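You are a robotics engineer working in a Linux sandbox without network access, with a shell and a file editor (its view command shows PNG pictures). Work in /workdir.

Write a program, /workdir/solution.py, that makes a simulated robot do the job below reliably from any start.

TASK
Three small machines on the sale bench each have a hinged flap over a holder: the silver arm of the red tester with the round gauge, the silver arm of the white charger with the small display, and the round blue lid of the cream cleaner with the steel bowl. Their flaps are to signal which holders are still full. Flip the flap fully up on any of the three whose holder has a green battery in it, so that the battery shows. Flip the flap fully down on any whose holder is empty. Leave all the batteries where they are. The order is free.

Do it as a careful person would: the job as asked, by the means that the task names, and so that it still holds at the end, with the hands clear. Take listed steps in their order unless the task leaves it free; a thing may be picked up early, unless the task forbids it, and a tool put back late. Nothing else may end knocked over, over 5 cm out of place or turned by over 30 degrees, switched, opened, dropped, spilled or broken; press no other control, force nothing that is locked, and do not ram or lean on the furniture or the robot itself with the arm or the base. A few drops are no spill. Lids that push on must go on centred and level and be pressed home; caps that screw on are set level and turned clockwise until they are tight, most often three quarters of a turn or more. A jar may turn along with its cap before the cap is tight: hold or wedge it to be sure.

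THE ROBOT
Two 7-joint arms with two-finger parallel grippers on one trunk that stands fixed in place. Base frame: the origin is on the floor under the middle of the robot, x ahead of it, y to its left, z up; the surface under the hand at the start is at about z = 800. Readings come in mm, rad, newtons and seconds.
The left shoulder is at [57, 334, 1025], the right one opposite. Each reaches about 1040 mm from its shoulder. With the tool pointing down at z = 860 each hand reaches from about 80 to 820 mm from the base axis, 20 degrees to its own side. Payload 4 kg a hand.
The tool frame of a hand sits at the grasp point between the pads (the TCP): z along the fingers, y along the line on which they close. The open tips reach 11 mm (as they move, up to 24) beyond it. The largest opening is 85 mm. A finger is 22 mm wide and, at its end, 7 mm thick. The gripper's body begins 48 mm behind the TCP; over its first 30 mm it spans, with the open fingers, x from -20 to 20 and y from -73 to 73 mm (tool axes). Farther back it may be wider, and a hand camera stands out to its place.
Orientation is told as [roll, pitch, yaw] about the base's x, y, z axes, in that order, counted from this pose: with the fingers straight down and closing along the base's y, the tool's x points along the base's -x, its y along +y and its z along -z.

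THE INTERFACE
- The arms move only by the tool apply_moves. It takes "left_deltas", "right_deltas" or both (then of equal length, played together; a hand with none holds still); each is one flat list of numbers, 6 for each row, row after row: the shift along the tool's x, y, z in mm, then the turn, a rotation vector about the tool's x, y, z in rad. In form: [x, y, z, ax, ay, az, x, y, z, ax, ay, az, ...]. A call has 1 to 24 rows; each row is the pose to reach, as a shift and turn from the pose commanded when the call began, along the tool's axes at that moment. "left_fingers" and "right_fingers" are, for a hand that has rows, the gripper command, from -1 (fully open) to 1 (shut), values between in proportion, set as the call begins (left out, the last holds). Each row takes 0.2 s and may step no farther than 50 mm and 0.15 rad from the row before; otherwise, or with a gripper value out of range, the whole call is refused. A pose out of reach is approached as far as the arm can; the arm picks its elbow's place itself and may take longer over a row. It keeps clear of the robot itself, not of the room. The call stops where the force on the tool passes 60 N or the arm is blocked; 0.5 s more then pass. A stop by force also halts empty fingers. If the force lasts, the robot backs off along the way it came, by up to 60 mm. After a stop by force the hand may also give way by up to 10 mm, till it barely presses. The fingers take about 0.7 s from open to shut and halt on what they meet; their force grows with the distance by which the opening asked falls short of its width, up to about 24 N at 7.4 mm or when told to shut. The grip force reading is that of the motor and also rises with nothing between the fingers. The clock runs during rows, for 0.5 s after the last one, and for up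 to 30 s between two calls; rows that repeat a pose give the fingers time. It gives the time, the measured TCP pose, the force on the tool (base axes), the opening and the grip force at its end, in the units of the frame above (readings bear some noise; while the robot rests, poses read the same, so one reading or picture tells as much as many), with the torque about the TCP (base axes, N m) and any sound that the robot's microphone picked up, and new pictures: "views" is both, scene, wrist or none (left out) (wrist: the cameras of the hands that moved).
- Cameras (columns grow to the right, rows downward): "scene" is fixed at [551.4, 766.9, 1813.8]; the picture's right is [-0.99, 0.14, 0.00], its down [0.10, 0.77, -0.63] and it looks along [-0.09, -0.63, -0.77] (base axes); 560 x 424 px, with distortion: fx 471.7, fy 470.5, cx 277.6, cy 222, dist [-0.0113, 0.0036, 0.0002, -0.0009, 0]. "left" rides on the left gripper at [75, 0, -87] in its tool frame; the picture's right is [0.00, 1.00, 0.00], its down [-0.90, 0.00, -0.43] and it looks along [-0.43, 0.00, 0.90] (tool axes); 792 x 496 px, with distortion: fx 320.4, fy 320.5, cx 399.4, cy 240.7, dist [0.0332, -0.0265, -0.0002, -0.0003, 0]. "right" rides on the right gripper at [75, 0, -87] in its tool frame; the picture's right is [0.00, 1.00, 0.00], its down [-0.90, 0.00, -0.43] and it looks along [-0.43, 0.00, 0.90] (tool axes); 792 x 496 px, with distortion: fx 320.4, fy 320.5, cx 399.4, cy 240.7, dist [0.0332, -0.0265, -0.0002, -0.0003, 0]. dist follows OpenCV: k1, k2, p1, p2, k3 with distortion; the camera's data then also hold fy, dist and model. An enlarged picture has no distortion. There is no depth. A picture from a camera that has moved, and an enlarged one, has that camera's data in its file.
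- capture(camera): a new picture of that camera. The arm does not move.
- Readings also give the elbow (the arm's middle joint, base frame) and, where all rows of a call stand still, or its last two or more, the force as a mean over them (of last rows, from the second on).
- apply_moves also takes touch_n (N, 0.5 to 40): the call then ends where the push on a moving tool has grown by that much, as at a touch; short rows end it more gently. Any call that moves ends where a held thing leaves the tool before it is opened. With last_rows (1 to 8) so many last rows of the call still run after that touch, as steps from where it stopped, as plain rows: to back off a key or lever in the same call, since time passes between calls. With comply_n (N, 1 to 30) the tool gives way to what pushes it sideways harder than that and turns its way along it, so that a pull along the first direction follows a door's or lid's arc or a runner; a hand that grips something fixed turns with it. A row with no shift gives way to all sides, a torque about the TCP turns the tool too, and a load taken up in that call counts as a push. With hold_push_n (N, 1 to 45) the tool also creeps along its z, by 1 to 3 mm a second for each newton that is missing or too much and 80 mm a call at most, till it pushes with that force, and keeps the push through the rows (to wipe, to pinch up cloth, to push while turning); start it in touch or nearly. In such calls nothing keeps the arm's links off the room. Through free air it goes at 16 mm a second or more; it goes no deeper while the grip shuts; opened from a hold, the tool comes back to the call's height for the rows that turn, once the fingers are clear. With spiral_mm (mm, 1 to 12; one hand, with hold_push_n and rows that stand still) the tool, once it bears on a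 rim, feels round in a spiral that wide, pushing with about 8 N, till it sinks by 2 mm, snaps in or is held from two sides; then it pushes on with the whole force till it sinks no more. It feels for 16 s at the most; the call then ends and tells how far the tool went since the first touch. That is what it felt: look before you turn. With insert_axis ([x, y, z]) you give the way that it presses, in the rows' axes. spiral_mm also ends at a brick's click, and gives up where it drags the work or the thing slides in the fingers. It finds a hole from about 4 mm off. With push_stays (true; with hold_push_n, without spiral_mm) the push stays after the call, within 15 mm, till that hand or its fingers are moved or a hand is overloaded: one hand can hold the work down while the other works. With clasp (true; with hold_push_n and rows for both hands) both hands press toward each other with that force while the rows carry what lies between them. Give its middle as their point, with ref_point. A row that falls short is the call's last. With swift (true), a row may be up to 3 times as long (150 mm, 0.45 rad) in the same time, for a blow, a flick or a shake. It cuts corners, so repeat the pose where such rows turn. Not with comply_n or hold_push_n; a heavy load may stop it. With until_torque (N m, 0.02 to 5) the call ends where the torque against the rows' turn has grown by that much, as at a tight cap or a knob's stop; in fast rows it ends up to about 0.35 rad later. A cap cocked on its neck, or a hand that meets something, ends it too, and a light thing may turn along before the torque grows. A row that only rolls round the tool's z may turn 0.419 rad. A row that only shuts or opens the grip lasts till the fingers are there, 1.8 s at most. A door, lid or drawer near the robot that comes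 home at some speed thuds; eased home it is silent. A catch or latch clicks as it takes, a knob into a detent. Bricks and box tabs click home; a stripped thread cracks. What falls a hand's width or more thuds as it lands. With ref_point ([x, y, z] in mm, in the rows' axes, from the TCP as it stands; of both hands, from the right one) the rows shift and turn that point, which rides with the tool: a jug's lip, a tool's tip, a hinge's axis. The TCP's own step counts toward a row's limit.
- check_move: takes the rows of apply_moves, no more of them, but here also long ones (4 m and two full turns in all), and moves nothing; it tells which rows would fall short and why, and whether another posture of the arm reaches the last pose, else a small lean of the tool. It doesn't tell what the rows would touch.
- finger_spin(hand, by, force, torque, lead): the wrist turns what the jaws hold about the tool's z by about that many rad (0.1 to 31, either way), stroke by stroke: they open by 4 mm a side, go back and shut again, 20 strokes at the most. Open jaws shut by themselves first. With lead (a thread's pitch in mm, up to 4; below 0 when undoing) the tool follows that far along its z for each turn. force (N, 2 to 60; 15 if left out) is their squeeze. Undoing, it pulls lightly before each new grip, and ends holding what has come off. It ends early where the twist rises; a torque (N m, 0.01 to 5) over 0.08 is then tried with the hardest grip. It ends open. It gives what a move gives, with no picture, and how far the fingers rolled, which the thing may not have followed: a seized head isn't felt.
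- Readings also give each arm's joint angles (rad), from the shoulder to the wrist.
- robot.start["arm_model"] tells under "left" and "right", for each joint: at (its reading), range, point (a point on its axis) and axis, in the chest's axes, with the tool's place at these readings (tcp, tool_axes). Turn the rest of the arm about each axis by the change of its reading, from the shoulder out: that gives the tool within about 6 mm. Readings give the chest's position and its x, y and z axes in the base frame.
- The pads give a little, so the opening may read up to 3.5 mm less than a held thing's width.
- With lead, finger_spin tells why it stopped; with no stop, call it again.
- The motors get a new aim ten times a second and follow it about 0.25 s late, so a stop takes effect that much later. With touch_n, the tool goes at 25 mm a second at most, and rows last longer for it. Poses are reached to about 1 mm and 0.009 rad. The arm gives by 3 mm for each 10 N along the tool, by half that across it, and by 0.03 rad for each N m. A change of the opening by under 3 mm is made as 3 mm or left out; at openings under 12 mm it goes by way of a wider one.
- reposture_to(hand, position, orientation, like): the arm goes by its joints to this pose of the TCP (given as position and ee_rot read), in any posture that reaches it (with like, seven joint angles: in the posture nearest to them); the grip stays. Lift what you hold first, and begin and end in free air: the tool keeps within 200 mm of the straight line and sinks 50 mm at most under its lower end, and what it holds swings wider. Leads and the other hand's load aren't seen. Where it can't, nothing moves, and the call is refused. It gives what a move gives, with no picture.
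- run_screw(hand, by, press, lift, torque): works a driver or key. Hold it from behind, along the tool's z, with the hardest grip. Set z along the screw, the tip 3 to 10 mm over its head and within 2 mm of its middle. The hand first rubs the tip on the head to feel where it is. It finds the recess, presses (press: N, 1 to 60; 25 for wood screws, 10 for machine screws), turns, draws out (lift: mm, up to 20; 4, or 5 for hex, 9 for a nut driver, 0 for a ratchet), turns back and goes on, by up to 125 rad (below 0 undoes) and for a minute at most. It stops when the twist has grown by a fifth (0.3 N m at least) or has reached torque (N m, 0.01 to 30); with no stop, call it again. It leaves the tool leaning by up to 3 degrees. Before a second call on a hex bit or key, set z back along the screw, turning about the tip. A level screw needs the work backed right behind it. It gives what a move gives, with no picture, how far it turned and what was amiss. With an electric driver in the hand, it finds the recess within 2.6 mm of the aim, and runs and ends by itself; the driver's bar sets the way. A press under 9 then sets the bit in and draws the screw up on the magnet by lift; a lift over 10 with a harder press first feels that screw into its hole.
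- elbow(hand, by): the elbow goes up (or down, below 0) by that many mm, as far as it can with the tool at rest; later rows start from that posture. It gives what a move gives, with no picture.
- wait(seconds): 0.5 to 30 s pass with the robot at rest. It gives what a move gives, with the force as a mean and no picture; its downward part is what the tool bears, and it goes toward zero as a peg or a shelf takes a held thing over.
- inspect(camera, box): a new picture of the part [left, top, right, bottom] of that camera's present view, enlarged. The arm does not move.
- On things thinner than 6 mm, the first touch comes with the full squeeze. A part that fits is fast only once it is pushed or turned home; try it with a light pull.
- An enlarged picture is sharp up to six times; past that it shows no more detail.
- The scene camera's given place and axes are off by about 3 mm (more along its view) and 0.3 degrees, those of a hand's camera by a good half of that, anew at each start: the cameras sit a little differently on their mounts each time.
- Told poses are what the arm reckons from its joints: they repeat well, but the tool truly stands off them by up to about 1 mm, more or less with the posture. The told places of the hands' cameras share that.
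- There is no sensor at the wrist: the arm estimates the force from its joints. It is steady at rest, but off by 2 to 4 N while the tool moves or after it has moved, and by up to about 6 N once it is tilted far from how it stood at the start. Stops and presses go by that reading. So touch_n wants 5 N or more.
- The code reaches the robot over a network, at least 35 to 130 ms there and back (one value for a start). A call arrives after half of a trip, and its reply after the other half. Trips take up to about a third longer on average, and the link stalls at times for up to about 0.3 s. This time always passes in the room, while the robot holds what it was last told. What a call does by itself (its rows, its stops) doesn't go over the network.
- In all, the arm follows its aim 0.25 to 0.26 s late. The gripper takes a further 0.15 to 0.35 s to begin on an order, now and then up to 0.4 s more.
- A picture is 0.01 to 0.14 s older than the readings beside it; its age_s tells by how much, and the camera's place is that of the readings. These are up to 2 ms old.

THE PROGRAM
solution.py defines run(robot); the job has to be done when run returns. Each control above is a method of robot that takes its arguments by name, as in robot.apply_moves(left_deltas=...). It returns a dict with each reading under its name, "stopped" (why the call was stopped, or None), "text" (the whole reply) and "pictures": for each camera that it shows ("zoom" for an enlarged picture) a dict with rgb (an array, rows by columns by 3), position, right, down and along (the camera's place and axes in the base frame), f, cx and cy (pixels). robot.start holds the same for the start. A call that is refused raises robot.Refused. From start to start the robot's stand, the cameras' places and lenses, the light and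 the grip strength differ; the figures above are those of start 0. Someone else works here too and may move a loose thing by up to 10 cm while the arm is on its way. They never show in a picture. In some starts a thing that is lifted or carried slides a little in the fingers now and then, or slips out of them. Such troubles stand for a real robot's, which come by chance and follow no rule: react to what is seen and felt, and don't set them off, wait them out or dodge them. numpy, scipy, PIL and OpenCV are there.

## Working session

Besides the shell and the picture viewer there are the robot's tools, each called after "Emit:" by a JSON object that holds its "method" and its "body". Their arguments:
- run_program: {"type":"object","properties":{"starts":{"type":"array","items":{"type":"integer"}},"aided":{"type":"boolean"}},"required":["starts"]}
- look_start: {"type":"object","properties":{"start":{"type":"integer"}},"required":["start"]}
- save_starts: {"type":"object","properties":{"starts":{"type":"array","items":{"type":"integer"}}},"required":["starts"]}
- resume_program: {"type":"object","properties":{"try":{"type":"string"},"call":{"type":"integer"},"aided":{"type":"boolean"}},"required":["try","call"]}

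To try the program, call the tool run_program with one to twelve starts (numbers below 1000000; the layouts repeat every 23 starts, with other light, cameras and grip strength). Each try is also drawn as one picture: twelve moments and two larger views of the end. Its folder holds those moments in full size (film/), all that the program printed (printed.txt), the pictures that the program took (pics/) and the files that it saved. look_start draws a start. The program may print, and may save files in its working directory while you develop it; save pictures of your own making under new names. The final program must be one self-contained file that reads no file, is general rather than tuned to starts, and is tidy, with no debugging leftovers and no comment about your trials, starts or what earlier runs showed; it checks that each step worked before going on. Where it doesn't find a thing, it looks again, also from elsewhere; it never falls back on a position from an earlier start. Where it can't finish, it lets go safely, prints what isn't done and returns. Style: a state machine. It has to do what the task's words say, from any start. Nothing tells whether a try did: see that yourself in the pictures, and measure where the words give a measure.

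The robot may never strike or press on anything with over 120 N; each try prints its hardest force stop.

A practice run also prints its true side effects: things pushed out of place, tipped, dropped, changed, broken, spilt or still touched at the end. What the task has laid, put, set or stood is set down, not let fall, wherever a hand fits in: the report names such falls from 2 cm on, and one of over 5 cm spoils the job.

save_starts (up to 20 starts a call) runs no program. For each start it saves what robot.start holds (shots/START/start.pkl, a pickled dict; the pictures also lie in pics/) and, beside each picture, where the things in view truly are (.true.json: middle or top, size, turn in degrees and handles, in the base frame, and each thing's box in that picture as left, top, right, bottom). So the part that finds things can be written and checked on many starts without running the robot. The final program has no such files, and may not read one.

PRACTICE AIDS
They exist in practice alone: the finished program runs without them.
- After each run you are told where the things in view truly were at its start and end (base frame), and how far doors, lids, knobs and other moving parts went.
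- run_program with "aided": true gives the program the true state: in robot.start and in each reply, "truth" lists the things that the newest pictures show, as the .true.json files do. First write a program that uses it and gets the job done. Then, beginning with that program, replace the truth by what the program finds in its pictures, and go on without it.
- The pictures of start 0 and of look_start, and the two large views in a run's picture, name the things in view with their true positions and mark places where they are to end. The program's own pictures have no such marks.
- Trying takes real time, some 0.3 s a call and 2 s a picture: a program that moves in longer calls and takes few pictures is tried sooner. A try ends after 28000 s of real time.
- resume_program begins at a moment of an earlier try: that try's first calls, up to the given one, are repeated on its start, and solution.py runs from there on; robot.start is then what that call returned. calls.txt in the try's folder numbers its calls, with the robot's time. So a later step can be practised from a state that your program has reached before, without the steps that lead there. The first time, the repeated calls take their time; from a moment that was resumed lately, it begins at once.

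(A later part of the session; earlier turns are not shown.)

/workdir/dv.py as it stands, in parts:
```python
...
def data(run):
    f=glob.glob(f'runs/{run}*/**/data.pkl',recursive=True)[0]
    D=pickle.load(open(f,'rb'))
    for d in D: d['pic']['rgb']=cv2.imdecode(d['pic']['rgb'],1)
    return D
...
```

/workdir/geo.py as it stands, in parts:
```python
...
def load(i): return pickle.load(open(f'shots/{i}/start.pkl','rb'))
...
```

```bash
cd /workdir && cp main.py main_v1.py && cat > main.py <<'E'
"""Set the flaps of three bench machines: up over a green battery, down over an empty holder.

The hand cameras find each machine by its colours, fix its pose by the screws in its top, and
read the flap's angle and the holder's content. A flap that stands wrong is pinched by its loop
handle, along the hinge's direction, and led round the hinge; then it is looked at again.

Lengths are in mm and angles in degrees. A machine's pose is (x, y, z, yaw) in the base frame.
Its own frame lies under the middle of its housing, with x to its back and z up.
"""
from collections import namedtuple
from dataclasses import dataclass
from enum import Enum, auto

import cv2
import numpy as np
from scipy import ndimage
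from scipy.optimize import least_squares
from scipy.spatial import cKDTree
from scipy.spatial.transform import Rotation

BENCH_Z = 800.0
DOWN, UP = 0.0, 100.0           # a flap's two stops
ANGLE_TOLERANCE = 3.0
SEE_PAST_LID = 75.0             # from this angle on, a lid leaves its holder in view
MAX_LOOKS = 10                  # for each machine

ROUGH = 30.0                    # how far off a pose that is found by colours alone may be
SCREW_SPREAD = 0.4              # expected error of a sighted screw,
BENCH_SPREAD = 1.0              # of the bench's height,
MOUNT_SPREAD = (3.5, 0.25)      # and of a camera's mount: shift along its view, twist round it

SIDE_SIGN = {"left": 1.0, "right": -1.0}
TOOL_DOWN = np.diag([-1.0, 1.0, -1.0])
CAMERA_IN_TOOL = np.array([75.0, 0.0, -87.0])
FULL_OPENING = 85.0
ROW_SHIFT, ROW_TURN, ROWS_PER_CALL = 40.0, 7.5, 24

REST_SPOT, REST_TILT = (330.0, 350.0, 1200.0), 20.0     # y is towards the hand's own side
SURVEY_SPOTS = [("right", (450.0, -100.0, 1190.0)), ("left", (450.0, 100.0, 1190.0)),
                ("right", (480.0, -330.0, 1190.0)), ("left", (480.0, 330.0, 1190.0))]
SURVEY_TILT = 42.0
VIEW_ASIDE = (100.0, 100.0, 75.0, 120.0)    # how far to each side a machine is seen from, by look

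HOVER = 60.0                    # how far before the handle the hand waits
FINGER_ROOM = 8.0               # between each open finger and the handle
EASE_OVER = 8.0                 # the last part of a swing, which goes slowly
SWING_STEP, EASE_STEP = 4.0, 0.4
REACH_FORCE, SWING_FORCE = 10.0, 25.0       # N; a greater push ends the move


class StepFailed(Exception):
    """A step did not turn out as it should."""


# ---------------------------------------------------------------- shapes of the machines

def grid(*axes):
    return np.stack(np.meshgrid(*axes, indexing="ij"), -1).reshape(-1, len(axes)).astype(float)


def circle(centre, radius, count=16):
    turn = np.linspace(0, 2 * np.pi, count, endpoint=False)
    return centre + radius * np.stack([np.cos(turn), np.sin(turn), 0 * turn], -1)


def rotation(axes, angles):
    return Rotation.from_euler(axes, angles, degrees=True).as_matrix()


def place(pose, points):
    """Machine points in the base frame, for one pose or for an array of poses."""
    x, y, z, yaw = np.moveaxis(np.asarray(pose, float)[..., None], -2, 0)
    px, py, pz = np.atleast_2d(points).T
    cos, sin = np.cos(np.radians(yaw)), np.sin(np.radians(yaw))
    return np.stack([x + cos * px - sin * py, y + sin * px + cos * py, z + pz], -1)


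@dataclass
class Flap:
    """A flap lying shut, with its hinge along y at the origin and its free end towards -x."""
    colour: str             # what sets its outline off from the background
    outline: np.ndarray     # points on the centre line of its rim
    outward: np.ndarray     # at each of them, the direction in which the flap ends
    rim_radius: float
    length: float
    handle_width: float
    grip_radius: float      # how far from the hinge the handle swivels between the pads
    grip_depth: float       # how far beyond the TCP that spot is held
    overrun: float          # how far past its stop it is led, to take up the give of the grip
    hides_holder: bool


def contact_arm():
    rods = grid(np.arange(-77, -60, 4), [-12, 12], [0])
    bar = grid([-83], np.arange(-6, 7, 2), [0])
    loop = np.vstack([rods, bar])
    across = np.array([[0.0, 1.0, 0.0]] * len(rods) + [[1.0, 0.0, 0.0]] * len(bar))
    return Flap("dark", np.vstack([loop, loop]), np.vstack([across, -across]), rim_radius=4.0,
                length=87.0, handle_width=32.0, grip_radius=62.0, grip_depth=13.0, overrun=2.5,
                hides_holder=False)


def round_lid():
    return Flap("blue", circle([-67.0, 0.0, 1.6], 60.5, 48), circle(0.0, 1.0, 48), rim_radius=2.0,
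                length=135.0, handle_width=40.0, grip_radius=142.0, grip_depth=16.0, overrun=0.5,
                hides_holder=True)


@dataclass
class Machine:
    """How a machine is built and handled, and what is known of it so far."""
    name: str
    colour: str
    mark_colour: str        # tells it from other things of its colour
    size: tuple             # of the housing
    screw_inset: float
    hinge: tuple
    flap: Flap
    holder: tuple           # middle of the holder's mouth
    holder_radius: float
    battery_green: float    # the least area of green that means a battery
    viewpoint: tuple        # the camera looks from either side of this point
    view_tilt: float        # forward lean of the tool when looking
    grip_tilt: float        # and on the handle

    pose: np.ndarray = None
    angle: float = None
    full: bool = None
    done: bool = False
    searches: int = 0
    looks: int = 0
    trouble: str = "not begun"

    def screws(self):
        length, width, top = self.size
        x, y = length / 2 - self.screw_inset, width / 2 - self.screw_inset
        return grid([-x, x], [-y, y], [top])

    def wall_points(self, margin):
        """Points on the housing's front and flanks, moved out by the margin, low and high."""
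        length, width, top = self.size
        front = grid([-length / 2 - margin], np.linspace(-1, 1, 12) * (width / 2 - 14))
        flanks = grid(np.linspace(-1, 1, 7) * (length / 2 - 14),
                      [-width / 2 - margin, width / 2 + margin])
        plan = np.vstack([front, flanks])
        return [np.column_stack([plan, np.full(len(plan), z)]) for z in (8.0, top - 6)]

    def marks(self):
        """Sets of points, one of which has the mark's colour: the holder, or the lid over it."""
        if not self.flap.hides_holder:
            return [circle(self.holder, 0.8 * self.holder_radius, 12)]
        ring = circle(self.flap.outline.mean(0), 0.7 * self.holder_radius, 8)
        return [self.swung(ring, angle) for angle in np.linspace(DOWN, UP, 6)]

    def swung(self, points, angle):
        """Flap points in the machine's frame, with the flap at that angle."""
        return self.hinge + np.asarray(points) @ rotation("y", angle).T

    def footprint(self, z):
        """Base-frame corners of the housing at that height, with some room round it."""
        x, y = np.array(self.size[:2]) / 2 + 10
        return place(self.pose, grid([-x, x], [-y, y], [z]))

    def bounds(self):
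        """Base-frame points that enclose the housing and the flap's whole sweep."""
        tips = [self.swung([-self.flap.length - 8, 0, 0], angle) for angle in (DOWN, UP / 2, UP)]
        return np.vstack([self.footprint(0), place(self.pose, tips)])

    def goal(self):
        """Where the flap belongs; one that still hides its holder goes up first, for a look."""
        return DOWN if self.full is False else UP


def bench_machines():
    return [
        Machine("cream cleaner", "cream", "blue", size=(150, 140, 50.2), screw_inset=13,
                hinge=(76.5, 0, 103), flap=round_lid(), holder=(10, 0, 100), holder_radius=55,
                battery_green=50, viewpoint=(-160, 0, 420), view_tilt=45, grip_tilt=48),
        Machine("white charger", "cream", "green", size=(110, 140, 40.2), screw_inset=12,
                hinge=(45.5, -30, 108), flap=contact_arm(), holder=(5, -30, 64), holder_radius=22,
                battery_green=110, viewpoint=(-115, -15, 360), view_tilt=40, grip_tilt=30),
        Machine("red tester", "red", "black", size=(110, 140, 28.2), screw_inset=12,
                hinge=(45.5, -30, 96), flap=contact_arm(), holder=(5, -30, 52), holder_radius=22,
                battery_green=80, viewpoint=(-115, -15, 350), view_tilt=40, grip_tilt=25),
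    ]


# ---------------------------------------------------------------- seeing

def ramp(value, start, end):
    return np.clip((value - start) / (end - start), 0, 1)


class View:
    """A picture with its camera. Its colours are log ratios, counted from the bench's wood."""

    def __init__(self, picture, wood=None):
        self.picture = picture
        self.position = np.array(picture["position"], float)
        self.axes = np.array([picture[axis] for axis in ("right", "down", "along")], float)
        self.mount = np.zeros(2)
        self.height, self.width = picture["rgb"].shape[:2]
        smooth = cv2.GaussianBlur(picture["rgb"].astype(np.float32), (0, 0), 0.8)
        red, green, blue = np.moveaxis(np.log(smooth + 4), -1, 0)
        tones = np.stack([red - green, green - blue, green], -1)
        self.wood = self.wood_tone(tones) if wood is None else wood
        self.redness, self.yellowness, self.brightness = np.moveaxis(tones - self.wood, -1, 0)

    @staticmethod
    def wood_tone(tones):
        tones = tones[::4, ::4].reshape(-1, 3)
        woody = (np.abs(tones[:, 0] - 0.38) < 0.25) & (np.abs(tones[:, 1] - 0.55) < 0.22)
        return np.median(tones[woody] if woody.any() else tones, axis=0)

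    def likeness(self, colour):
        """For each pixel, a number that grows with its likeness to the named colour."""
        red, yellow, bright = self.redness, self.yellowness, self.brightness
        if colour == "cream":
            tinted = ramp(np.hypot(red + 0.2, yellow + 0.24), 0.2, 0.12) * ramp(bright, -0.7, -0.4)
            washed_out = ramp(bright + red, -0.05, 0.05) * ramp(yellow, -0.1, -0.2)
            return np.maximum(tinted, washed_out)
        if colour == "red":
            return ramp(red, 0.35, 0.55)
        if colour == "blue":
            return ramp(red + yellow, -0.65, -0.95)
        if colour == "green":
            return ramp(red, -0.3, -0.42) * ramp(yellow, -0.45, -0.35)
        if colour == "battery green":
            return ramp(red, -0.5, -0.6) * ramp(yellow, 0.0, 0.1)
        if colour == "black":
            return ramp(red, 0.35, 0.15) * ramp(yellow, -0.05, -0.2)
        if colour == "dark":
            return -bright - red
        raise ValueError(colour)

    def pixels(self, points, mount=None):
        """Columns and rows of base-frame points, given the error of the camera's mount."""
        picture = self.picture
        shift, twist = self.mount if mount is None else mount
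        local = (points - self.position) @ (rotation("z", twist) @ self.axes).T
        depth = np.maximum(local[..., 2] + shift, 1.0)
        x, y = local[..., 0] / depth, local[..., 1] / depth
        k1, k2, p1, p2, k3 = picture.get("dist", np.zeros(5))
        r2 = np.minimum(x * x + y * y, 2.5)
        radial = 1 + r2 * (k1 + r2 * (k2 + r2 * k3))
        x, y = (x * radial + 2 * p1 * x * y + p2 * (r2 + 2 * x * x),
                y * radial + 2 * p2 * x * y + p1 * (r2 + 2 * y * y))
        return np.stack([picture["cx"] + picture["f"] * x,
                         picture["cy"] + picture.get("fy", picture["f"]) * y], -1)

    def pixel_size(self, point):
        return (point - self.position) @ self.axes[2] / self.picture["f"]

    def sample(self, image, points, outside=0.0):
        column, row = np.moveaxis(self.pixels(points), -1, 0)
        return ndimage.map_coordinates(image, [row, column], order=1, cval=outside)

    def box(self, points):
        pixels = np.clip(self.pixels(points), 0, [self.width, self.height])
        return [int(edge) for edge in (*pixels.min(0), *pixels.max(0))]


def locate(view, machine):
    """The rough pose of the machine, searched for over the whole picture, or None."""
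    body, mark = view.likeness(machine.colour), view.likeness(machine.mark_colour)
    inside, outside = machine.wall_points(-6.0), machine.wall_points(6.0)

    def covered(poses, low, high):
        return np.minimum(view.sample(body, place(poses, low), 0.3),
                          view.sample(body, place(poses, high), 0.3)).mean(-1)

    def fit(poses):
        shaped = np.maximum(covered(poses, *inside) - covered(poses, *outside), 0)
        marked = [view.sample(mark, place(poses, points)).mean(-1) for points in machine.marks()]
        return shaped * np.sqrt(np.max(marked, axis=0))

    length, _, top = machine.size
    poses = grid(range(300, 1100, 6), range(-800, 800, 6), [BENCH_Z], range(-42, 43, 6))
    poses = poses[view.sample(body, place(poses, [12 - length / 2, 0, top]))[:, 0] > 0.5]
    if not len(poses):
        return None
    steps = range(-8, 9, 2)
    poses = poses[fit(poses).argmax()] + grid(steps, steps, [0], steps)
    fits = fit(poses)
    return poses[fits >= 0.95 * fits.max()].mean(0) if fits.max() > 0.35 else None


def screw_spots(view, machine):
    """A tree of the base-frame points where the housing's top shows a small, dull, round spot."""
    pitch, least_contrast = 0.5, 0.12
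    length, width, top = machine.size
    xs, ys = (np.arange(-side / 2 - ROUGH, side / 2 + ROUGH, pitch) for side in (length, width))
    plane = place(machine.pose, grid(xs, ys, [top])).reshape(len(xs), len(ys), 3)
    signal = view.sample(view.redness if machine.colour == "red" else view.brightness, plane)
    body = view.sample(view.likeness(machine.colour), plane)
    radius = pitch * np.hypot(*np.mgrid[-10:11, -10:11])
    head, collar = radius < 1.9, np.abs(radius - 4.8) < 0.25
    excess = (ndimage.minimum_filter(signal, footprint=collar)
              - ndimage.convolve(signal, head / head.sum()) - least_contrast)
    on_housing = ndimage.convolve(body, collar / collar.sum()) > 0.4
    labels, count = ndimage.label((excess > 0) & on_housing)
    spots = [np.average(plane[labels == label], axis=0, weights=excess[labels == label])
             for label in range(1, count + 1)]
    return cKDTree(np.reshape(spots, (-1, 3)))


def match_screws(views, machine):
    """The screws that show, as (view, screw's number, pixel), told by the pattern they form."""
    found = [(view, screw_spots(view, machine)) for view in views]
    steps = np.arange(-ROUGH, ROUGH + 1, 2.0)
    poses = machine.pose + grid(steps, steps, [0], np.arange(-12, 13, 1.5))
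    patterns = place(poses, machine.screws())
    votes = sum(np.exp(-(spots.query(patterns)[0] / 3.0) ** 2).sum(-1) for _, spots in found)
    sights = []
    for view, spots in found:
        for number, screw in enumerate(patterns[votes.argmax()]):
            distance, nearest = spots.query(screw)
            if distance < 5.0:
                sights.append((view, number, view.pixels(spots.data[nearest])))
    return sights


def fit_pose(views, machine):
    """The machine's pose and the error of the camera's mount that best explain its screws."""
    sights = match_screws(views, machine)

    def misses(unknowns):
        screws, mount = place(unknowns[:4], machine.screws()), unknowns[4:]
        return np.array([(view.pixels(screws[n], mount) - pixel) * view.pixel_size(screws[n])
                         for view, n, pixel in sights])

    def residuals(unknowns):
        return np.r_[misses(unknowns).ravel() / SCREW_SPREAD, unknowns[4:] / MOUNT_SPREAD,
                     (unknowns[2] - BENCH_Z) / BENCH_SPREAD]

    while len(sights) >= 4:
        unknowns = least_squares(residuals, np.r_[machine.pose, 0.0, 0.0]).x
        errors = np.linalg.norm(misses(unknowns), axis=1)
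        if errors.max() < 1.5:
            return unknowns[:4], unknowns[4:]
        del sights[errors.argmax()]
    raise StepFailed("too few of its screws show")


def stands_in_place(view, machine):
    """Whether a screw shows where the machine's pose puts one."""
    distances, _ = screw_spots(view, machine).query(place(machine.pose, machine.screws()))
    return distances.min() < 3.5


def outline_contrast(view, machine, signal, angle):
    """How sharply the flap's outline stands out, were the flap at that angle."""
    flap = machine.flap

    def shifted_rim(shift):
        return place(machine.pose, machine.swung(flap.outline + shift, angle))

    rim = shifted_rim(0.0)
    tangent = shifted_rim(np.cross(flap.outward, [0, 0, 1])) - rim
    across = np.cross(tangent, rim - view.position)
    across /= np.linalg.norm(across, axis=1, keepdims=True)
    across *= np.sign(np.sum(across * (shifted_rim(flap.outward) - rim), axis=1, keepdims=True))
    steps = [view.sample(signal, rim + across * (flap.rim_radius - gap), np.nan)
             - view.sample(signal, rim + across * (flap.rim_radius + gap), np.nan)
             for gap in (0.7, 1.4, 2.5)]
    return np.clip(np.nan_to_num(steps), -0.3, 0.6).mean()


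def flap_angle(views, machine):
    """The angle at which the flap's outline stands out most, if no other angle rivals it."""
    angles = np.arange(DOWN - 5, UP + 5.1, 0.5)
    contrasts = np.zeros(len(angles))
    for view in views:
        signal = view.likeness(machine.flap.colour)
        contrasts += [outline_contrast(view, machine, signal, angle) for angle in angles]
    contrasts /= len(views)
    best = angles[contrasts.argmax()]
    rival = contrasts[np.abs(angles - best) > 10].max()
    if contrasts.max() < max(0.12, 1.25 * rival):
        raise StepFailed("its flap does not show clearly")
    return float(best)


def battery_area(view, machine):
    """How many square mm of a battery's green show in and over the holder's mouth."""
    mouth = circle(machine.holder, machine.holder_radius - 3)
    space = place(machine.pose, np.vstack([mouth, mouth + [0, 0, 30]]))
    mask = np.zeros((view.height, view.width), np.uint8)
    cv2.fillConvexPoly(mask, cv2.convexHull(view.pixels(space).round().astype(np.int32)), 1)
    return (view.likeness("battery green") * mask).sum() * view.pixel_size(space.mean(0)) ** 2


# ---------------------------------------------------------------- moving

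Pose = namedtuple("Pose", "point axes")


def tool_axes(tilt, yaw=0.0, roll=180.0):
    """The tool pointing down and leaning forward; half a roll puts its camera on the far side."""
    return rotation("yz", [-tilt, yaw]) @ TOOL_DOWN @ rotation("z", roll)


def turn_between(start, end):
    """The rotation vector, in rad and in the first pose's axes, from one pose to the other."""
    return Rotation.from_matrix(start.axes.T @ end.axes).as_rotvec()


def straight_rows(start, end, stride):
    shift, turn = end.point - start.point, turn_between(start, end)
    count = 1 + int(max(np.linalg.norm(shift) / stride,
                        np.degrees(np.linalg.norm(turn)) / ROW_TURN))
    return [Pose(start.point + shift * part,
                 start.axes @ Rotation.from_rotvec(turn * part).as_matrix())
            for part in np.arange(1, count + 1) / count]


def view_pose(machine, aside):
    axes = tool_axes(machine.view_tilt, machine.pose[3])
    camera = place(machine.pose, np.add(machine.viewpoint, [0, aside, 0]))[0]
    return Pose(camera - axes @ CAMERA_IN_TOOL, axes)


def grip_pose(machine, tilt, angle):
    """The tool on the handle, with the flap at that angle."""
    axes = tool_axes(tilt, machine.pose[3])
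    handle = place(machine.pose, machine.swung([-machine.flap.grip_radius, 0, 0], angle))[0]
    return Pose(handle - axes[:, 2] * machine.flap.grip_depth, axes)


def drawn_back(pose):
    return Pose(pose.point - HOVER * pose.axes[:, 2], pose.axes)


class Hand:
    """One arm. It keeps its aim, the pose last commanded, from which a call's rows count."""

    def __init__(self, robot, side):
        self.robot, self.side = robot, side
        self.reply = robot.start
        self.aim = self.measured()

    def reading(self, name):
        return self.reply[f"{self.side}_{name}"]

    def measured(self):
        turn = Rotation.from_euler("xyz", self.reading("ee_rot")).as_matrix()
        return Pose(np.array(self.reading("position"), float), turn @ TOOL_DOWN)

    def is_at(self, pose):
        here = self.measured()
        return (np.linalg.norm(pose.point - here.point) < 3.0
                and np.degrees(np.linalg.norm(turn_between(here, pose))) < 2.0)

    def deltas(self, poses):
        rows = [np.r_[self.aim.axes.T @ (pose.point - self.aim.point), turn_between(self.aim, pose)]
                for pose in poses]
        return {f"{self.side}_deltas": np.ravel(rows).tolist()}

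    def reaches(self, poses):
        return "fall short" not in self.robot.check_move(**self.deltas(poses))["text"]

    def move(self, poses, stride=ROW_SHIFT, opening=None, **options):
        """Go through the poses in straight lines; a stop on the way fails the step."""
        rows = [row for start, end in zip([self.aim, *poses], poses)
                for row in straight_rows(start, end, stride)]
        if opening is not None:
            options[f"{self.side}_fingers"] = 1 - 2 * opening / FULL_OPENING
        for first in range(0, len(rows), ROWS_PER_CALL):
            call = rows[first:first + ROWS_PER_CALL]
            self.reply = self.robot.apply_moves(**self.deltas(call), **options)
            if self.reply["stopped"]:
                self.aim = self.measured()
                raise StepFailed(f"the {self.side} hand was stopped: {self.reply['stopped']}")
            self.aim = call[-1]

    def travel(self, pose, opening=None):
        """Go through free air, as near to the pose as the arm gets; tell whether it got there."""
        for _ in range(2):
            self.move([pose], opening=opening)
            if self.is_at(pose):
                return True
            self.aim = self.measured()
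        return False

    def set_opening(self, opening):
        self.move([self.aim] * 4, opening=opening)

    def rest_pose(self, tilt=REST_TILT, roll=180.0):
        point = np.multiply(REST_SPOT, [1, SIDE_SIGN[self.side], 1])
        return Pose(point, tool_axes(tilt, roll=roll))

    def rest(self):
        if not self.travel(self.rest_pose()):
            raise StepFailed(f"the {self.side} hand does not get to its resting place")

    def roll_camera_out(self):
        """Begin half a roll, in the direction in which the wrist has room for it, and rest."""
        arm = self.robot.start["arm_model"][self.side]
        room = np.mean(arm["range"][-1]) - arm["at"][-1]
        way = np.sign(room * np.dot(arm["axis"][-1], arm["tool_axes"][2]))
        self.move([self.rest_pose(0.0, 90.0 * way)], opening=FULL_OPENING)
        self.rest()

    def look(self):
        return View(self.robot.capture(camera=self.side)["pictures"][self.side])

    def look_closer(self, view, points):
        left, top, right, bottom = view.box(points)
        if min(right - left, bottom - top) < 40:
            raise StepFailed("it is out of the camera's view")
        reply = self.robot.inspect(camera=self.side, box=[left, top, right, bottom])
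        return View(reply["pictures"]["zoom"], view.wood)


# ---------------------------------------------------------------- the job

class State(Enum):
    PREPARE = auto()
    CHOOSE = auto()
    SEARCH = auto()
    INSPECT = auto()
    DECIDE = auto()
    APPROACH = auto()
    GRIP = auto()
    SWING = auto()
    RELEASE = auto()
    PARK = auto()
    END = auto()


AFTER_FAILURE = {
    State.PREPARE: State.PARK,
    State.SEARCH: State.CHOOSE,
    State.INSPECT: State.CHOOSE,
    State.APPROACH: State.CHOOSE,
    State.GRIP: State.RELEASE,
    State.SWING: State.RELEASE,
    State.RELEASE: State.PARK,
    State.PARK: State.END,
}


class Job:
    """The state machine. Each state is the method of its name, which returns the next state."""

    def __init__(self, robot):
        self.robot = robot
        self.hands = {side: Hand(robot, side) for side in SIDE_SIGN}
        self.machines = bench_machines()
        self.hand = self.hands["right"]
        self.machine = self.machines[0]
        self.mount = None       # error of the camera's mount, from the last inspection
        self.tilt = None        # lean of the tool for the flip under way

    def run(self):
        state = State.PREPARE
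        while state is not State.END:
            try:
                state = getattr(self, state.name.lower())()
            except (StepFailed, self.robot.Refused) as trouble:
                self.machine.trouble = str(trouble)
                print(f"{state.name} failed at the {self.machine.name}: {trouble}")
                state = AFTER_FAILURE[state]
        for machine in self.machines:
            if machine.done:
                outcome = "holds a battery, flap up" if machine.full else "is empty, flap down"
                print(f"Done: the {machine.name} {outcome}.")
            else:
                print(f"Not done: the flap of the {machine.name} ({machine.trouble}).")

    def take_hand(self, side):
        """Work with this hand from now on, with the other one out of its way."""
        if self.hand.side != side:
            self.hand.rest()
            self.hand = self.hands[side]

    def reachable_tilt(self):
        """A lean of the tool with which the arm can follow the whole swing."""
        machine = self.machine
        for tilt in machine.grip_tilt + np.array([0.0, 10.0, 20.0, -10.0]):
            arc = [grip_pose(machine, tilt, angle)
                   for angle in np.linspace(machine.angle, machine.goal(), 5)]
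            if self.hand.reaches([drawn_back(arc[0]), *arc]):
                return tilt
        raise StepFailed("its handle is out of reach")

    def open_round_handle(self):
        self.hand.set_opening(self.machine.flap.handle_width + 2 * FINGER_ROOM)

    def prepare(self):
        for hand in self.hands.values():
            hand.roll_camera_out()
        return State.CHOOSE

    def choose(self):
        """Take the first machine that is neither done nor given up."""
        for machine in self.machines:
            if not machine.done and machine.looks < MAX_LOOKS:
                self.machine = machine
                machine.looks += 1
                return State.SEARCH if machine.pose is None else State.INSPECT
        return State.PARK

    def search(self):
        """Scan the bench, from another spot each time, for the machines whose place is unknown."""
        side, spot = SURVEY_SPOTS[self.machine.searches % len(SURVEY_SPOTS)]
        self.machine.searches += 1
        self.take_hand(side)
        self.hand.travel(Pose(np.array(spot), tool_axes(SURVEY_TILT)), FULL_OPENING)
        view = self.hand.look()
        for machine in self.machines:
            if machine.pose is None:
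                machine.pose = locate(view, machine)
        if self.machine.pose is None:
            raise StepFailed("it is not in view")
        return State.INSPECT

    def inspect(self):
        """Measure the machine's pose, its flap's angle and its holder's content from two sides."""
        machine, views = self.machine, []
        self.take_hand("left" if place(machine.pose, machine.hinge)[0, 1] > 0 else "right")
        aside = VIEW_ASIDE[(machine.looks - 1) % len(VIEW_ASIDE)] * SIDE_SIGN[self.hand.side]
        for offset in (aside, -aside):
            self.hand.travel(view_pose(machine, offset), FULL_OPENING)
            view = self.hand.look()
            expected, machine.pose = machine.pose, locate(view, machine)
            if machine.pose is None or np.linalg.norm((machine.pose - expected)[:2]) > ROUGH:
                raise StepFailed("it is not where it was")
            views.append(self.hand.look_closer(view, machine.bounds()))
        machine.pose, self.mount = fit_pose(views, machine)
        for view in views:
            view.mount = self.mount
        machine.angle = flap_angle(views, machine)
        if not machine.flap.hides_holder or machine.angle > SEE_PAST_LID:
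            green = np.mean([battery_area(view, machine) for view in views])
            machine.full = bool(green > machine.battery_green)
        return State.DECIDE

    def decide(self):
        """Flip a flap that stands wrong, unless no look is left to check the flip with."""
        machine = self.machine
        machine.done = abs(machine.angle - machine.goal()) <= ANGLE_TOLERANCE
        machine.trouble = f"last seen at {machine.angle:.0f} degrees"
        return State.CHOOSE if machine.done or machine.looks >= MAX_LOOKS else State.APPROACH

    def approach(self):
        """Hover before the handle, and make sure that the machine still stands where it was."""
        machine, hand = self.machine, self.hand
        self.tilt = self.reachable_tilt()
        if not hand.travel(drawn_back(grip_pose(machine, self.tilt, machine.angle))):
            raise StepFailed("the hand does not get to its handle")
        view = hand.look_closer(hand.look(), machine.footprint(machine.size[2]))
        view.mount = self.mount
        if not stands_in_place(view, machine):
            raise StepFailed("it is not where it was")
        return State.GRIP

    def grip(self):
        machine, hand = self.machine, self.hand
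        self.open_round_handle()
        hand.move([grip_pose(machine, self.tilt, machine.angle)], stride=15.0, touch_n=REACH_FORCE)
        hand.set_opening(0.0)
        if abs(hand.reading("opening") - machine.flap.handle_width) > 4.0:
            raise StepFailed("the fingers are not on its handle")
        return State.SWING

    def swing(self):
        """Lead the handle round the hinge, letting it swivel between the pads, and ease it home."""
        machine = self.machine
        way = 1.0 if machine.goal() == UP else -1.0
        end = machine.goal() + way * machine.flap.overrun
        ease = end - way * min(EASE_OVER, abs(end - machine.angle))
        for start, stop, step in ((machine.angle, ease, SWING_STEP), (ease, end, EASE_STEP)):
            angles = np.linspace(start, stop, int(abs(stop - start) / step) + 2)[1:]
            arc = [grip_pose(machine, self.tilt, angle) for angle in angles]
            self.hand.move(arc, touch_n=SWING_FORCE)
        return State.RELEASE

    def release(self):
        """Let go and draw back; the next inspection shows whether the flip worked."""
        self.open_round_handle()
        self.hand.move([drawn_back(self.hand.aim)], stride=20.0)
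        return State.CHOOSE

    def park(self):
        self.hand.rest()
        return State.END


def run(robot):
    Job(robot).run()
E
cat > dbg.py <<'E'


# ======== development logging
np.set_printoptions(precision=1, suppress=True, linewidth=200)
def _wrap():
    g = globals()
    lo, fp, oc, fa, ba, sp, mv, ms = locate, fit_pose, outline_contrast, flap_angle, battery_area, stands_in_place, Hand.move, match_screws
    LOG = g['LOG'] = open('log.txt', 'w', buffering=1)
    def say(*a): print(*a, file=LOG)
    def _locate(v, m):
        p = lo(v, m); say('  locate', m.name, p); return p
    def _fit(vs, m):
        n = ''.join(str(k) for _, k, _ in ms(vs, m))
        try: p, mt = fp(vs, m)
        except StepFailed: say('  screws', n); raise
        say('  FIT', m.name, 'hinge', place(p, m.hinge)[0], 'yaw %.1f' % p[3], 'mount', mt, 'screws', n); return p, mt
    C = []
    def _oc(v, m, s, a):
        c = oc(v, m, s, a); C.append((a, c)); return c
    def _fa(vs, m):
        C.clear()
        try: return fa(vs, m)
        finally:
            A, c = np.array(C).reshape(len(vs), -1, 2).mean(0).T; b = A[c.argmax()]
            say('  ANGLE', m.name, b, 'c %.2f 2nd %.2f' % (c.max(), c[abs(A - b) > 10].max()), 'bat', [round(ba(v, m)) for v in vs])
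    def _sp(v, m):
        say('  HOVER', m.name, screw_spots(v, m).query(place(m.pose, m.screws()))[0]); return sp(v, m)
    def _mv(self, poses, *a, **k):
        try: mv(self, poses, *a, **k)
        finally:
            r = self.reply
            h = [l for l in r['text'].split('\n') if l.startswith('heard')]
            e = self.measured().point - poses[-1].point
            if h or k.get('touch_n') or k.get('opening') == 0 or np.linalg.norm(e) > 2:
                say('    mv', self.side[0], r['t'], 'err', e, 'F', self.reading('ft_force'), 'op', self.reading('opening'), *h, r['stopped'] or '')
    g.update(locate=_locate, fit_pose=_fit, outline_contrast=_oc, flap_angle=_fa, stands_in_place=_sp, say=say); Hand.move = _mv
_run = run
def run(robot):
    _wrap(); _run(robot)
E
cat > fake.py <<'E'
# a robot whose cameras show nothing useful: the state machine must end cleanly
import pickle,numpy as np,main as S,sys
from scipy.spatial.transform import Rotation as Rot
class Fake:
    class Refused(Exception): pass
    def __init__(s,mode):
        s.start=pickle.load(open('shots/0/start.pkl','rb'));s.r=dict(s.start);s.n=0;s.mode=mode
    def apply_moves(s,**k):
        s.n+=1;s.r=dict(s.r)
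        for h in('left','right'):
            if h+'_deltas' in k:
                d=np.reshape(k[h+'_deltas'],(-1,6));assert len(d)<=24
                R=Rot.from_euler('xyz',s.r[h+'_ee_rot']).as_matrix()@S.TOOL_DOWN
                s.r[h+'_position']=s.r[h+'_position']+R@d[-1,:3];s.r[h+'_ee_rot']=Rot.from_matrix(R@Rot.from_rotvec(d[-1,3:]).as_matrix()@S.TOOL_DOWN).as_euler('xyz')
        return s.r
    def capture(s,camera):
        p=dict(s.start['pictures'][camera]);p['rgb']=np.zeros_like(p['rgb']) if s.mode==0 else np.random.randint(90,160,p['rgb'].shape).astype(np.uint8)
        return {'pictures':{camera:p}}
f=Fake(0);S.MAX_LOOKS=2;S.run(f);print(f.n)
v=S.View(f.capture('left')['pictures']['left']);m=S.bench_machines()[1];m.pose=np.array([400.,577,800,0])
print(S.stands_in_place(v,m),S.battery_area(v,m))
for fn in (S.fit_pose,S.flap_angle):
    try: fn([v,v],m)
    except S.StepFailed as e: print('fails:',e)
E
python3 fake.py; awk 'length>100' main.py; python3 -m pyflakes main.py 2>&1 | head; cat main.py dbg.py > solution.py
```

```text
SEARCH failed at the cream cleaner: it is not in view
SEARCH failed at the cream cleaner: it is not in view
SEARCH failed at the white charger: it is not in view
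SEARCH failed at the white charger: it is not in view
SEARCH failed at the red tester: it is not in view
SEARCH failed at the red tester: it is not in view
Not done: the flap of the cream cleaner (it is not in view).
Not done: the flap of the white charger (it is not in view).
Not done: the flap of the red tester (it is not in view).
16
False 0.0
fails: too few of its screws show
fails: its flap does not show clearly
python3.13: No module named pyflakes
```

```bash
cd /workdir && python3 - <<'E'
s=open('main.py').read()
s=s.replace('''    """The machine's pose and the error of the camera's mount that best explain its screws."""''','''    """The machine's pose and the error of the camera's mount that explain its screws, if any."""''')
s=s.replace('''    raise StepFailed("too few of its screws show")


def stands''','''    return None, None


def stands''').replace('''        machine.pose, self.mount = fit_pose(views, machine)
''','''        machine.pose, self.mount = fit_pose(views, machine)
        if machine.pose is None:
            raise StepFailed("too few of its screws show")
''')
open('main.py','w').write(s)
s=open('dbg.py').read()
s=s.replace('''        try: p, mt = fp(vs, m)
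        except StepFailed: say('  screws', n); raise
''','''        p, mt = fp(vs, m)
        if p is None: say('  NOFIT screws', n); return p, mt
''')
open('dbg.py','w').write(s)
E
cat > stress.py <<'E'


# ======== staged troubles (aided runs only)
def P(p, tilt): return Pose(np.array(p, float), tool_axes(tilt))
class Shoved(Job):
    seen = set()
    def approach(self):
        m, h = self.machine, self.hand
        if m.name not in self.seen:
            self.seen.add(m.name); L, W, top = m.size
            o = m.pose[:3]; y = {'cream cleaner': 50, 'white charger': 45, 'red tester': -50}[m.name]
            d = {'cream cleaner': 35, 'white charger': 40, 'red tester': 35}[m.name]
            a = o + [-L / 2 - 22, y, 38]
            if m.name == 'red tester': a[2] -= 6
            back = h.aim
            h.move([P(a + [-30, 0, 150], 15)], opening=0.0); h.move([P(a, 15)], stride=15)
            h.move([P(a + [d + 10, 0, 0], 15)], stride=5); h.move([P(a, 15), P(a + [-30, 0, 150], 15)], stride=20)
            h.move([back], opening=85.0); say('SHOVED', m.name)
        return super().approach()
class Slipping(Job):
    seen = set()
    def swing(self):
        m = self.machine
        if m.name in self.seen: return super().swing()
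        self.seen.add(m.name)
        stop = {'cream cleaner': 35, 'white charger': 75, 'red tester': 30}[m.name]
        self.hand.move([grip_pose(m, self.tilt, a) for a in np.linspace(m.angle, stop, 18)[1:]], touch_n=25)
        raise StepFailed('staged slip')
def carry(h, src, dst, tilt, lift, turn=0):
    z = tool_axes(tilt)[:, 2]; src = np.array(src, float) - z * 10; dst = np.array(dst, float) - z * 10
    h.move([P(src + [-20, 0, lift], tilt)], opening=51.0); h.move([P(src - z * 40, tilt), P(src, tilt)], stride=15); h.set_opening(0.0)
    top = max(src[2], dst[2]) + lift; t2 = tilt + turn
    h.move([P(src + [0, 0, 40], tilt), P([src[0] - 20, src[1], top], tilt), P([dst[0] - 20, dst[1], top], t2), P(dst + [0, 0, 40], t2)], stride=20)
    try: h.move([P(dst, t2)], stride=5, touch_n=8)
    except StepFailed: pass
    h.set_opening(51.0); h.move([Pose(h.aim.point - 80 * h.aim.axes[:, 2], h.aim.axes)], stride=20)
def restaged(robot):
    j = Job(robot); j.prepare(); cl, ch, te = j.machines
    def flip(m, full):
        j.machine = m; m.looks = 1
        if m.pose is None: j.search()
        j.inspect(); m.full = full; j.approach(); j.grip(); j.swing(); j.release()
    flip(ch, True); carry(j.hand, ch.pose[:3] + [5, -30, 84], cl.pose[:3] + [15, 0, 100], 45, 90, -40)
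    flip(cl, False); j.take_hand('left')
    j.machine = te; te.looks = 1; j.inspect()
    carry(j.hand, ch.pose[:3] + [-190, 10, 48], te.pose[:3] + [5, -30, 77], 28, 130)
    flip(te, False); j.hand.rest(); say('STAGED')
    k = Job(robot); k.hands = j.hands; k.hand = k.hands['right']; k.prepare = lambda: State.CHOOSE; k.run()
def run(robot):
    _wrap()
    p = [t['pivot'] for t in robot.start['truth'] if t['name'] == 'charger contact arm'][0]
    if p[0] > 780: Slipping(robot).run()
    elif p[1] > 0: Shoved(robot).run()
    else: restaged(robot)
E
cat main.py dbg.py stress.py > solution.py && python3 -c "import solution"
```

```text
(no output)
```

Emit:
{"method": "run_program", "body": {"starts": [3,1,2], "aided": true}}

```text
start 3: the program ran to its end; ended at 207 s after 124 calls; force stops 0; side effects: none; picture: runs/013_start3/film.png
truly, at the start (base frame, mm): battery tester contact arm middle [696.0, 220.0, 930.0], turned to 100.0 degrees (shut 0.0, open 100.0); jewelry cleaner lid middle [815.0, -180.0, 975.0], turned to 100.0 degrees (shut 0.0, open 100.0); charger contact arm middle [717.0, 20.0, 910.0], turned to 4.1 degrees (shut 0.0, open 100.0); daylight light bulb middle [485.0, 570.0, 869.0], turned 90.0 degrees; porch light bulb middle [485.0, 650.0, 869.0], turned 90.0 degrees; frosted light bulb middle [485.0, 730.0, 869.0], turned 90.0 degrees; flashlight battery middle [454.0, 4.0, 834.0], turned -95.0 degrees; rhinestone brooch middle [468.0, -100.0, 809.0], turned -86.0 degrees; rhinestone brooch middle [467.0, -168.0, 809.0], turned -86.0 degrees; ceramic cat figurine middle [475.0, 410.0, 851.0], turned -90.0 degrees; brooch box middle [495.0, -170.0, 810.0], turned -90.0 degrees; rhinestone brooch middle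 [469.0, -232.0, 809.0], turned -97.0 degrees; bulb holder block middle [485.0, 650.0, 820.0], turned -90.0 degrees; flashlight battery middle [452.0, 74.0, 834.0], turned -84.0 degrees; rechargeable battery middle [515.0, 60.0, 834.0], turned 90.0 degrees
truly, at the end (base frame, mm): battery tester contact arm middle [691.0, 231.0, 896.0], turned to 0.0 degrees (shut 0.0, open 100.0); jewelry cleaner lid middle [762.0, -188.0, 904.0], turned to -0.0 degrees (shut 0.0, open 100.0); charger contact arm middle [780.0, 0.0, 942.0], turned to 100.0 degrees (shut 0.0, open 100.0); jade vase middle [475.0, 280.0, 875.0], turned -90.0 degrees; ceramic cat figurine middle [475.0, 410.0, 851.0], turned -90.0 degrees; parcel scale middle [305.0, -430.0, 809.0], turned -90.0 degrees; water pitcher middle [545.0, -386.0, 865.0], turned 90.0 degrees; daylight light bulb middle [485.0, 570.0, 869.0], turned 90.0 degrees; parcel scale tare button middle [219.0, -485.0, 819.0], slid to -0.0 (shut 0.0, open 2.0); rhinestone brooch middle [469.0, -232.0, 809.0], turned -97.0 degrees; flashlight battery middle [454.0, 144.0, 834.0], turned -87.0 degrees
truly, parts that move: battery tester contact arm turns from 0 (shut) to 100 (open) degrees: 100 at the start, -0 to 100 on the way, 0 at the end; jewelry cleaner lid turns from 0 (shut) to 100 (open) degrees: 100 at the start, -0 to 100 on the way, -0 at the end; charger contact arm turns from 0 (shut) to 100 (open) degrees: 4.1 at the start, 4.1 to 100 on the way, 100 at the end; parcel scale tare button slides from 0 (shut) to 2 (open) mm: -0 at the start, -0 to -0 on the way, -0 at the end; jewelry cleaner start button slides from 0 (shut) to 4 (open) mm: -0 at the start, -0 to -0 on the way, -0 at the end; cash box lid turns from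 0 (shut) to 105 (open) degrees: -0 at the start, -0 to -0 on the way, -0 at the end; gauge needle turns from 0 (shut) to 120 (open) degrees: -0 at the start, -0 to -0 on the way, -0 at the end; battery test button slides from 0 (shut) to 4 (open) mm: -0 at the start, -0 to -0 on the way, -0 at the end
APPROACH failed at the cream cleaner: it is not where it was
APPROACH failed at the white charger: it is not where it was
APPROACH failed at the red tester: it is not where it was
INSPECT failed at the red tester: it is not where it was
Done: the cream cleaner is empty, flap down.
Done: the white charger holds a battery, flap up.
Done: the red tester is empty, flap down.

start 1: the program ran to its end; ended at 163 s after 108 calls; force stops 0; side effects: none; picture: runs/013_start1/film.png
truly, at the start (base frame, mm): battery tester contact arm middle [746.0, 170.0, 930.0], turned to 100.0 degrees (shut 0.0, open 100.0); jewelry cleaner lid middle [865.0, -230.0, 975.0], turned to 100.0 degrees (shut 0.0, open 100.0); charger contact arm middle [767.0, -30.0, 910.0], turned to 4.1 degrees (shut 0.0, open 100.0); daylight light bulb middle [535.0, 520.0, 869.0], turned 90.0 degrees; porch light bulb middle [535.0, 600.0, 869.0], turned 90.0 degrees; flashlight battery middle [504.0, -46.0, 834.0], turned -95.0 degrees; frosted light bulb middle [535.0, 680.0, 869.0], turned 90.0 degrees; rhinestone brooch middle [518.0, -150.0, 809.0], turned -86.0 degrees; flashlight battery middle [502.0, 24.0, 834.0], turned -84.0 degrees; rhinestone brooch middle [517.0, -218.0, 809.0], turned -86.0 degrees; brooch box middle [545.0, -220.0, 810.0], turned -90.0 degrees; rechargeable battery middle [565.0, 10.0, 834.0], turned 90.0 degrees; rhinestone brooch middle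 [519.0, -282.0, 809.0], turned -97.0 degrees; bulb holder block middle [535.0, 600.0, 820.0], turned -90.0 degrees; flashlight battery middle [504.0, 94.0, 834.0], turned -87.0 degrees; battery box middle [535.0, 20.0, 812.0], turned -90.0 degrees
truly, at the end (base frame, mm): battery tester contact arm middle [706.0, 171.0, 896.0], turned to 0.0 degrees (shut 0.0, open 100.0); jewelry cleaner lid middle [780.0, -230.0, 904.0], turned to -0.0 degrees (shut 0.0, open 100.0); charger contact arm middle [809.0, -31.0, 942.0], turned to 99.1 degrees (shut 0.0, open 100.0); jade vase middle [525.0, 230.0, 875.0], turned -90.0 degrees; ceramic cat figurine middle [525.0, 360.0, 851.0], turned -90.0 degrees; parcel scale middle [355.0, -480.0, 809.0], turned -90.0 degrees; daylight light bulb middle [535.0, 520.0, 869.0], turned 90.0 degrees; parcel scale tare button middle [269.0, -535.0, 819.0], slid to -0.0 (shut 0.0, open 2.0); rhinestone brooch middle [519.0, -282.0, 809.0], turned -97.0 degrees; water pitcher middle [595.0, -436.0, 865.0], turned 90.0 degrees
truly, parts that move: battery tester contact arm turns from 0 (shut) to 100 (open) degrees: 100 at the start, -0 to 100 on the way, 0 at the end; jewelry cleaner lid turns from 0 (shut) to 100 (open) degrees: 100 at the start, -0 to 100 on the way, -0 at the end; charger contact arm turns from 0 (shut) to 100 (open) degrees: 4.1 at the start, 4.1 to 99.1 on the way, 99.1 at the end; parcel scale tare button slides from 0 (shut) to 2 (open) mm: -0 at the start, -0 to -0 on the way, -0 at the end; jewelry cleaner start button slides from 0 (shut) to 4 (open) mm: -0 at the start, -0 to -0 on the way, -0 at the end; cash box lid turns from 0 (shut) to 105 (open) degrees: -0 at the start, -0 to -0 on the way, -0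 at the end; gauge needle turns from 0 (shut) to 120 (open) degrees: -0 at the start, -0 to -0 on the way, -0 at the end; battery test button slides from 0 (shut) to 4 (open) mm: -0 at the start, -0 to -0 on the way, -0 at the end
SWING failed at the cream cleaner: staged slip
SWING failed at the white charger: staged slip
SWING failed at the red tester: staged slip
Done: the cream cleaner is empty, flap down.
Done: the white charger holds a battery, flap up.
Done: the red tester is empty, flap down.

start 2: the program ran to its end; ended at 271 s after 153 calls; force stops 0; side effects: cell tipped; cell was pushed out of place; cell was pushed out of place; picture: runs/013_start2/film.png
truly, at the start (base frame, mm): battery tester contact arm middle [696.0, 170.0, 930.0], turned to 100.0 degrees (shut 0.0, open 100.0); jewelry cleaner lid middle [815.0, -230.0, 975.0], turned to 100.0 degrees (shut 0.0, open 100.0); charger contact arm middle [717.0, -30.0, 910.0], turned to 4.1 degrees (shut 0.0, open 100.0); daylight light bulb middle [485.0, 520.0, 869.0], turned 90.0 degrees; porch light bulb middle [485.0, 600.0, 869.0], turned 90.0 degrees; frosted light bulb middle [485.0, 680.0, 869.0], turned 90.0 degrees; flashlight battery middle [454.0, -46.0, 834.0], turned -95.0 degrees; rhinestone brooch middle [468.0, -150.0, 809.0], turned -86.0 degrees; rhinestone brooch middle [467.0, -218.0, 809.0], turned -86.0 degrees; flashlight battery middle [452.0, 24.0, 834.0], turned -84.0 degrees; bulb holder block middle [485.0, 600.0, 820.0], turned -90.0 degrees; brooch box middle [495.0, -220.0, 810.0], turned -90.0 degrees; rhinestone brooch middle [469.0, -282.0, 809.0], turned -97.0 degrees; rechargeable battery middle [515.0, 10.0, 834.0], turned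 90.0 degrees; ceramic cat figurine middle [475.0, 360.0, 851.0], turned -90.0 degrees; battery box middle [485.0, 20.0, 812.0], turned -90.0 degrees
truly, at the end (base frame, mm): battery tester contact arm middle [693.0, 176.0, 930.0], turned to 100.0 degrees (shut 0.0, open 100.0); jewelry cleaner lid middle [825.0, -231.0, 975.0], turned to 99.7 degrees (shut 0.0, open 100.0); charger contact arm middle [719.0, -33.0, 908.0], turned to -0.0 degrees (shut 0.0, open 100.0); jade vase middle [475.0, 230.0, 875.0], turned -90.0 degrees; ceramic cat figurine middle [475.0, 360.0, 851.0], turned -90.0 degrees; daylight light bulb middle [485.0, 520.0, 869.0], turned 90.0 degrees; parcel scale middle [305.0, -480.0, 809.0], turned -90.0 degrees; water pitcher middle [545.0, -436.0, 865.0], turned 90.0 degrees; rhinestone brooch middle [469.0, -282.0, 809.0], turned -97.0 degrees; porch light bulb middle [485.0, 600.0, 869.0], turned 90.0 degrees; rhinestone brooch middle [467.0, -218.0, 809.0], turned -86.0 degrees; brooch box middle [495.0, -220.0, 810.0], turned -90.0 degrees
truly, parts that move: battery tester contact arm turns from 0 (shut) to 100 (open) degrees: 100 at the start, 4 to 100 on the way, 100 at the end; jewelry cleaner lid turns from 0 (shut) to 100 (open) degrees: 100 at the start, -0 to 100 on the way, 99.7 at the end; charger contact arm turns from 0 (shut) to 100 (open) degrees: 4.1 at the start, -0 to 100 on the way, -0 at the end; parcel scale tare button slides from 0 (shut) to 2 (open) mm: -0 at the start, -0 to -0 on the way, -0 at the end; jewelry cleaner start button slides from 0 (shut) to 4 (open) mm: -0 at the start, -0 to -0 on the way, -0 at the end; gauge needle turns from 0 (shut) to 120 (open) degrees: -0 at the start, -0 to -0 on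 the way, -0 at the end; battery test button slides from 0 (shut) to 4 (open) mm: -0 at the start, -0 to -0 on the way, -0 at the end; cash box lid turns from 0 (shut) to 105 (open) degrees: -0 at the start, -0 to -0 on the way, -0 at the end
Done: the cream cleaner holds a battery, flap up.
Done: the white charger is empty, flap down.
Done: the red tester holds a battery, flap up.
```

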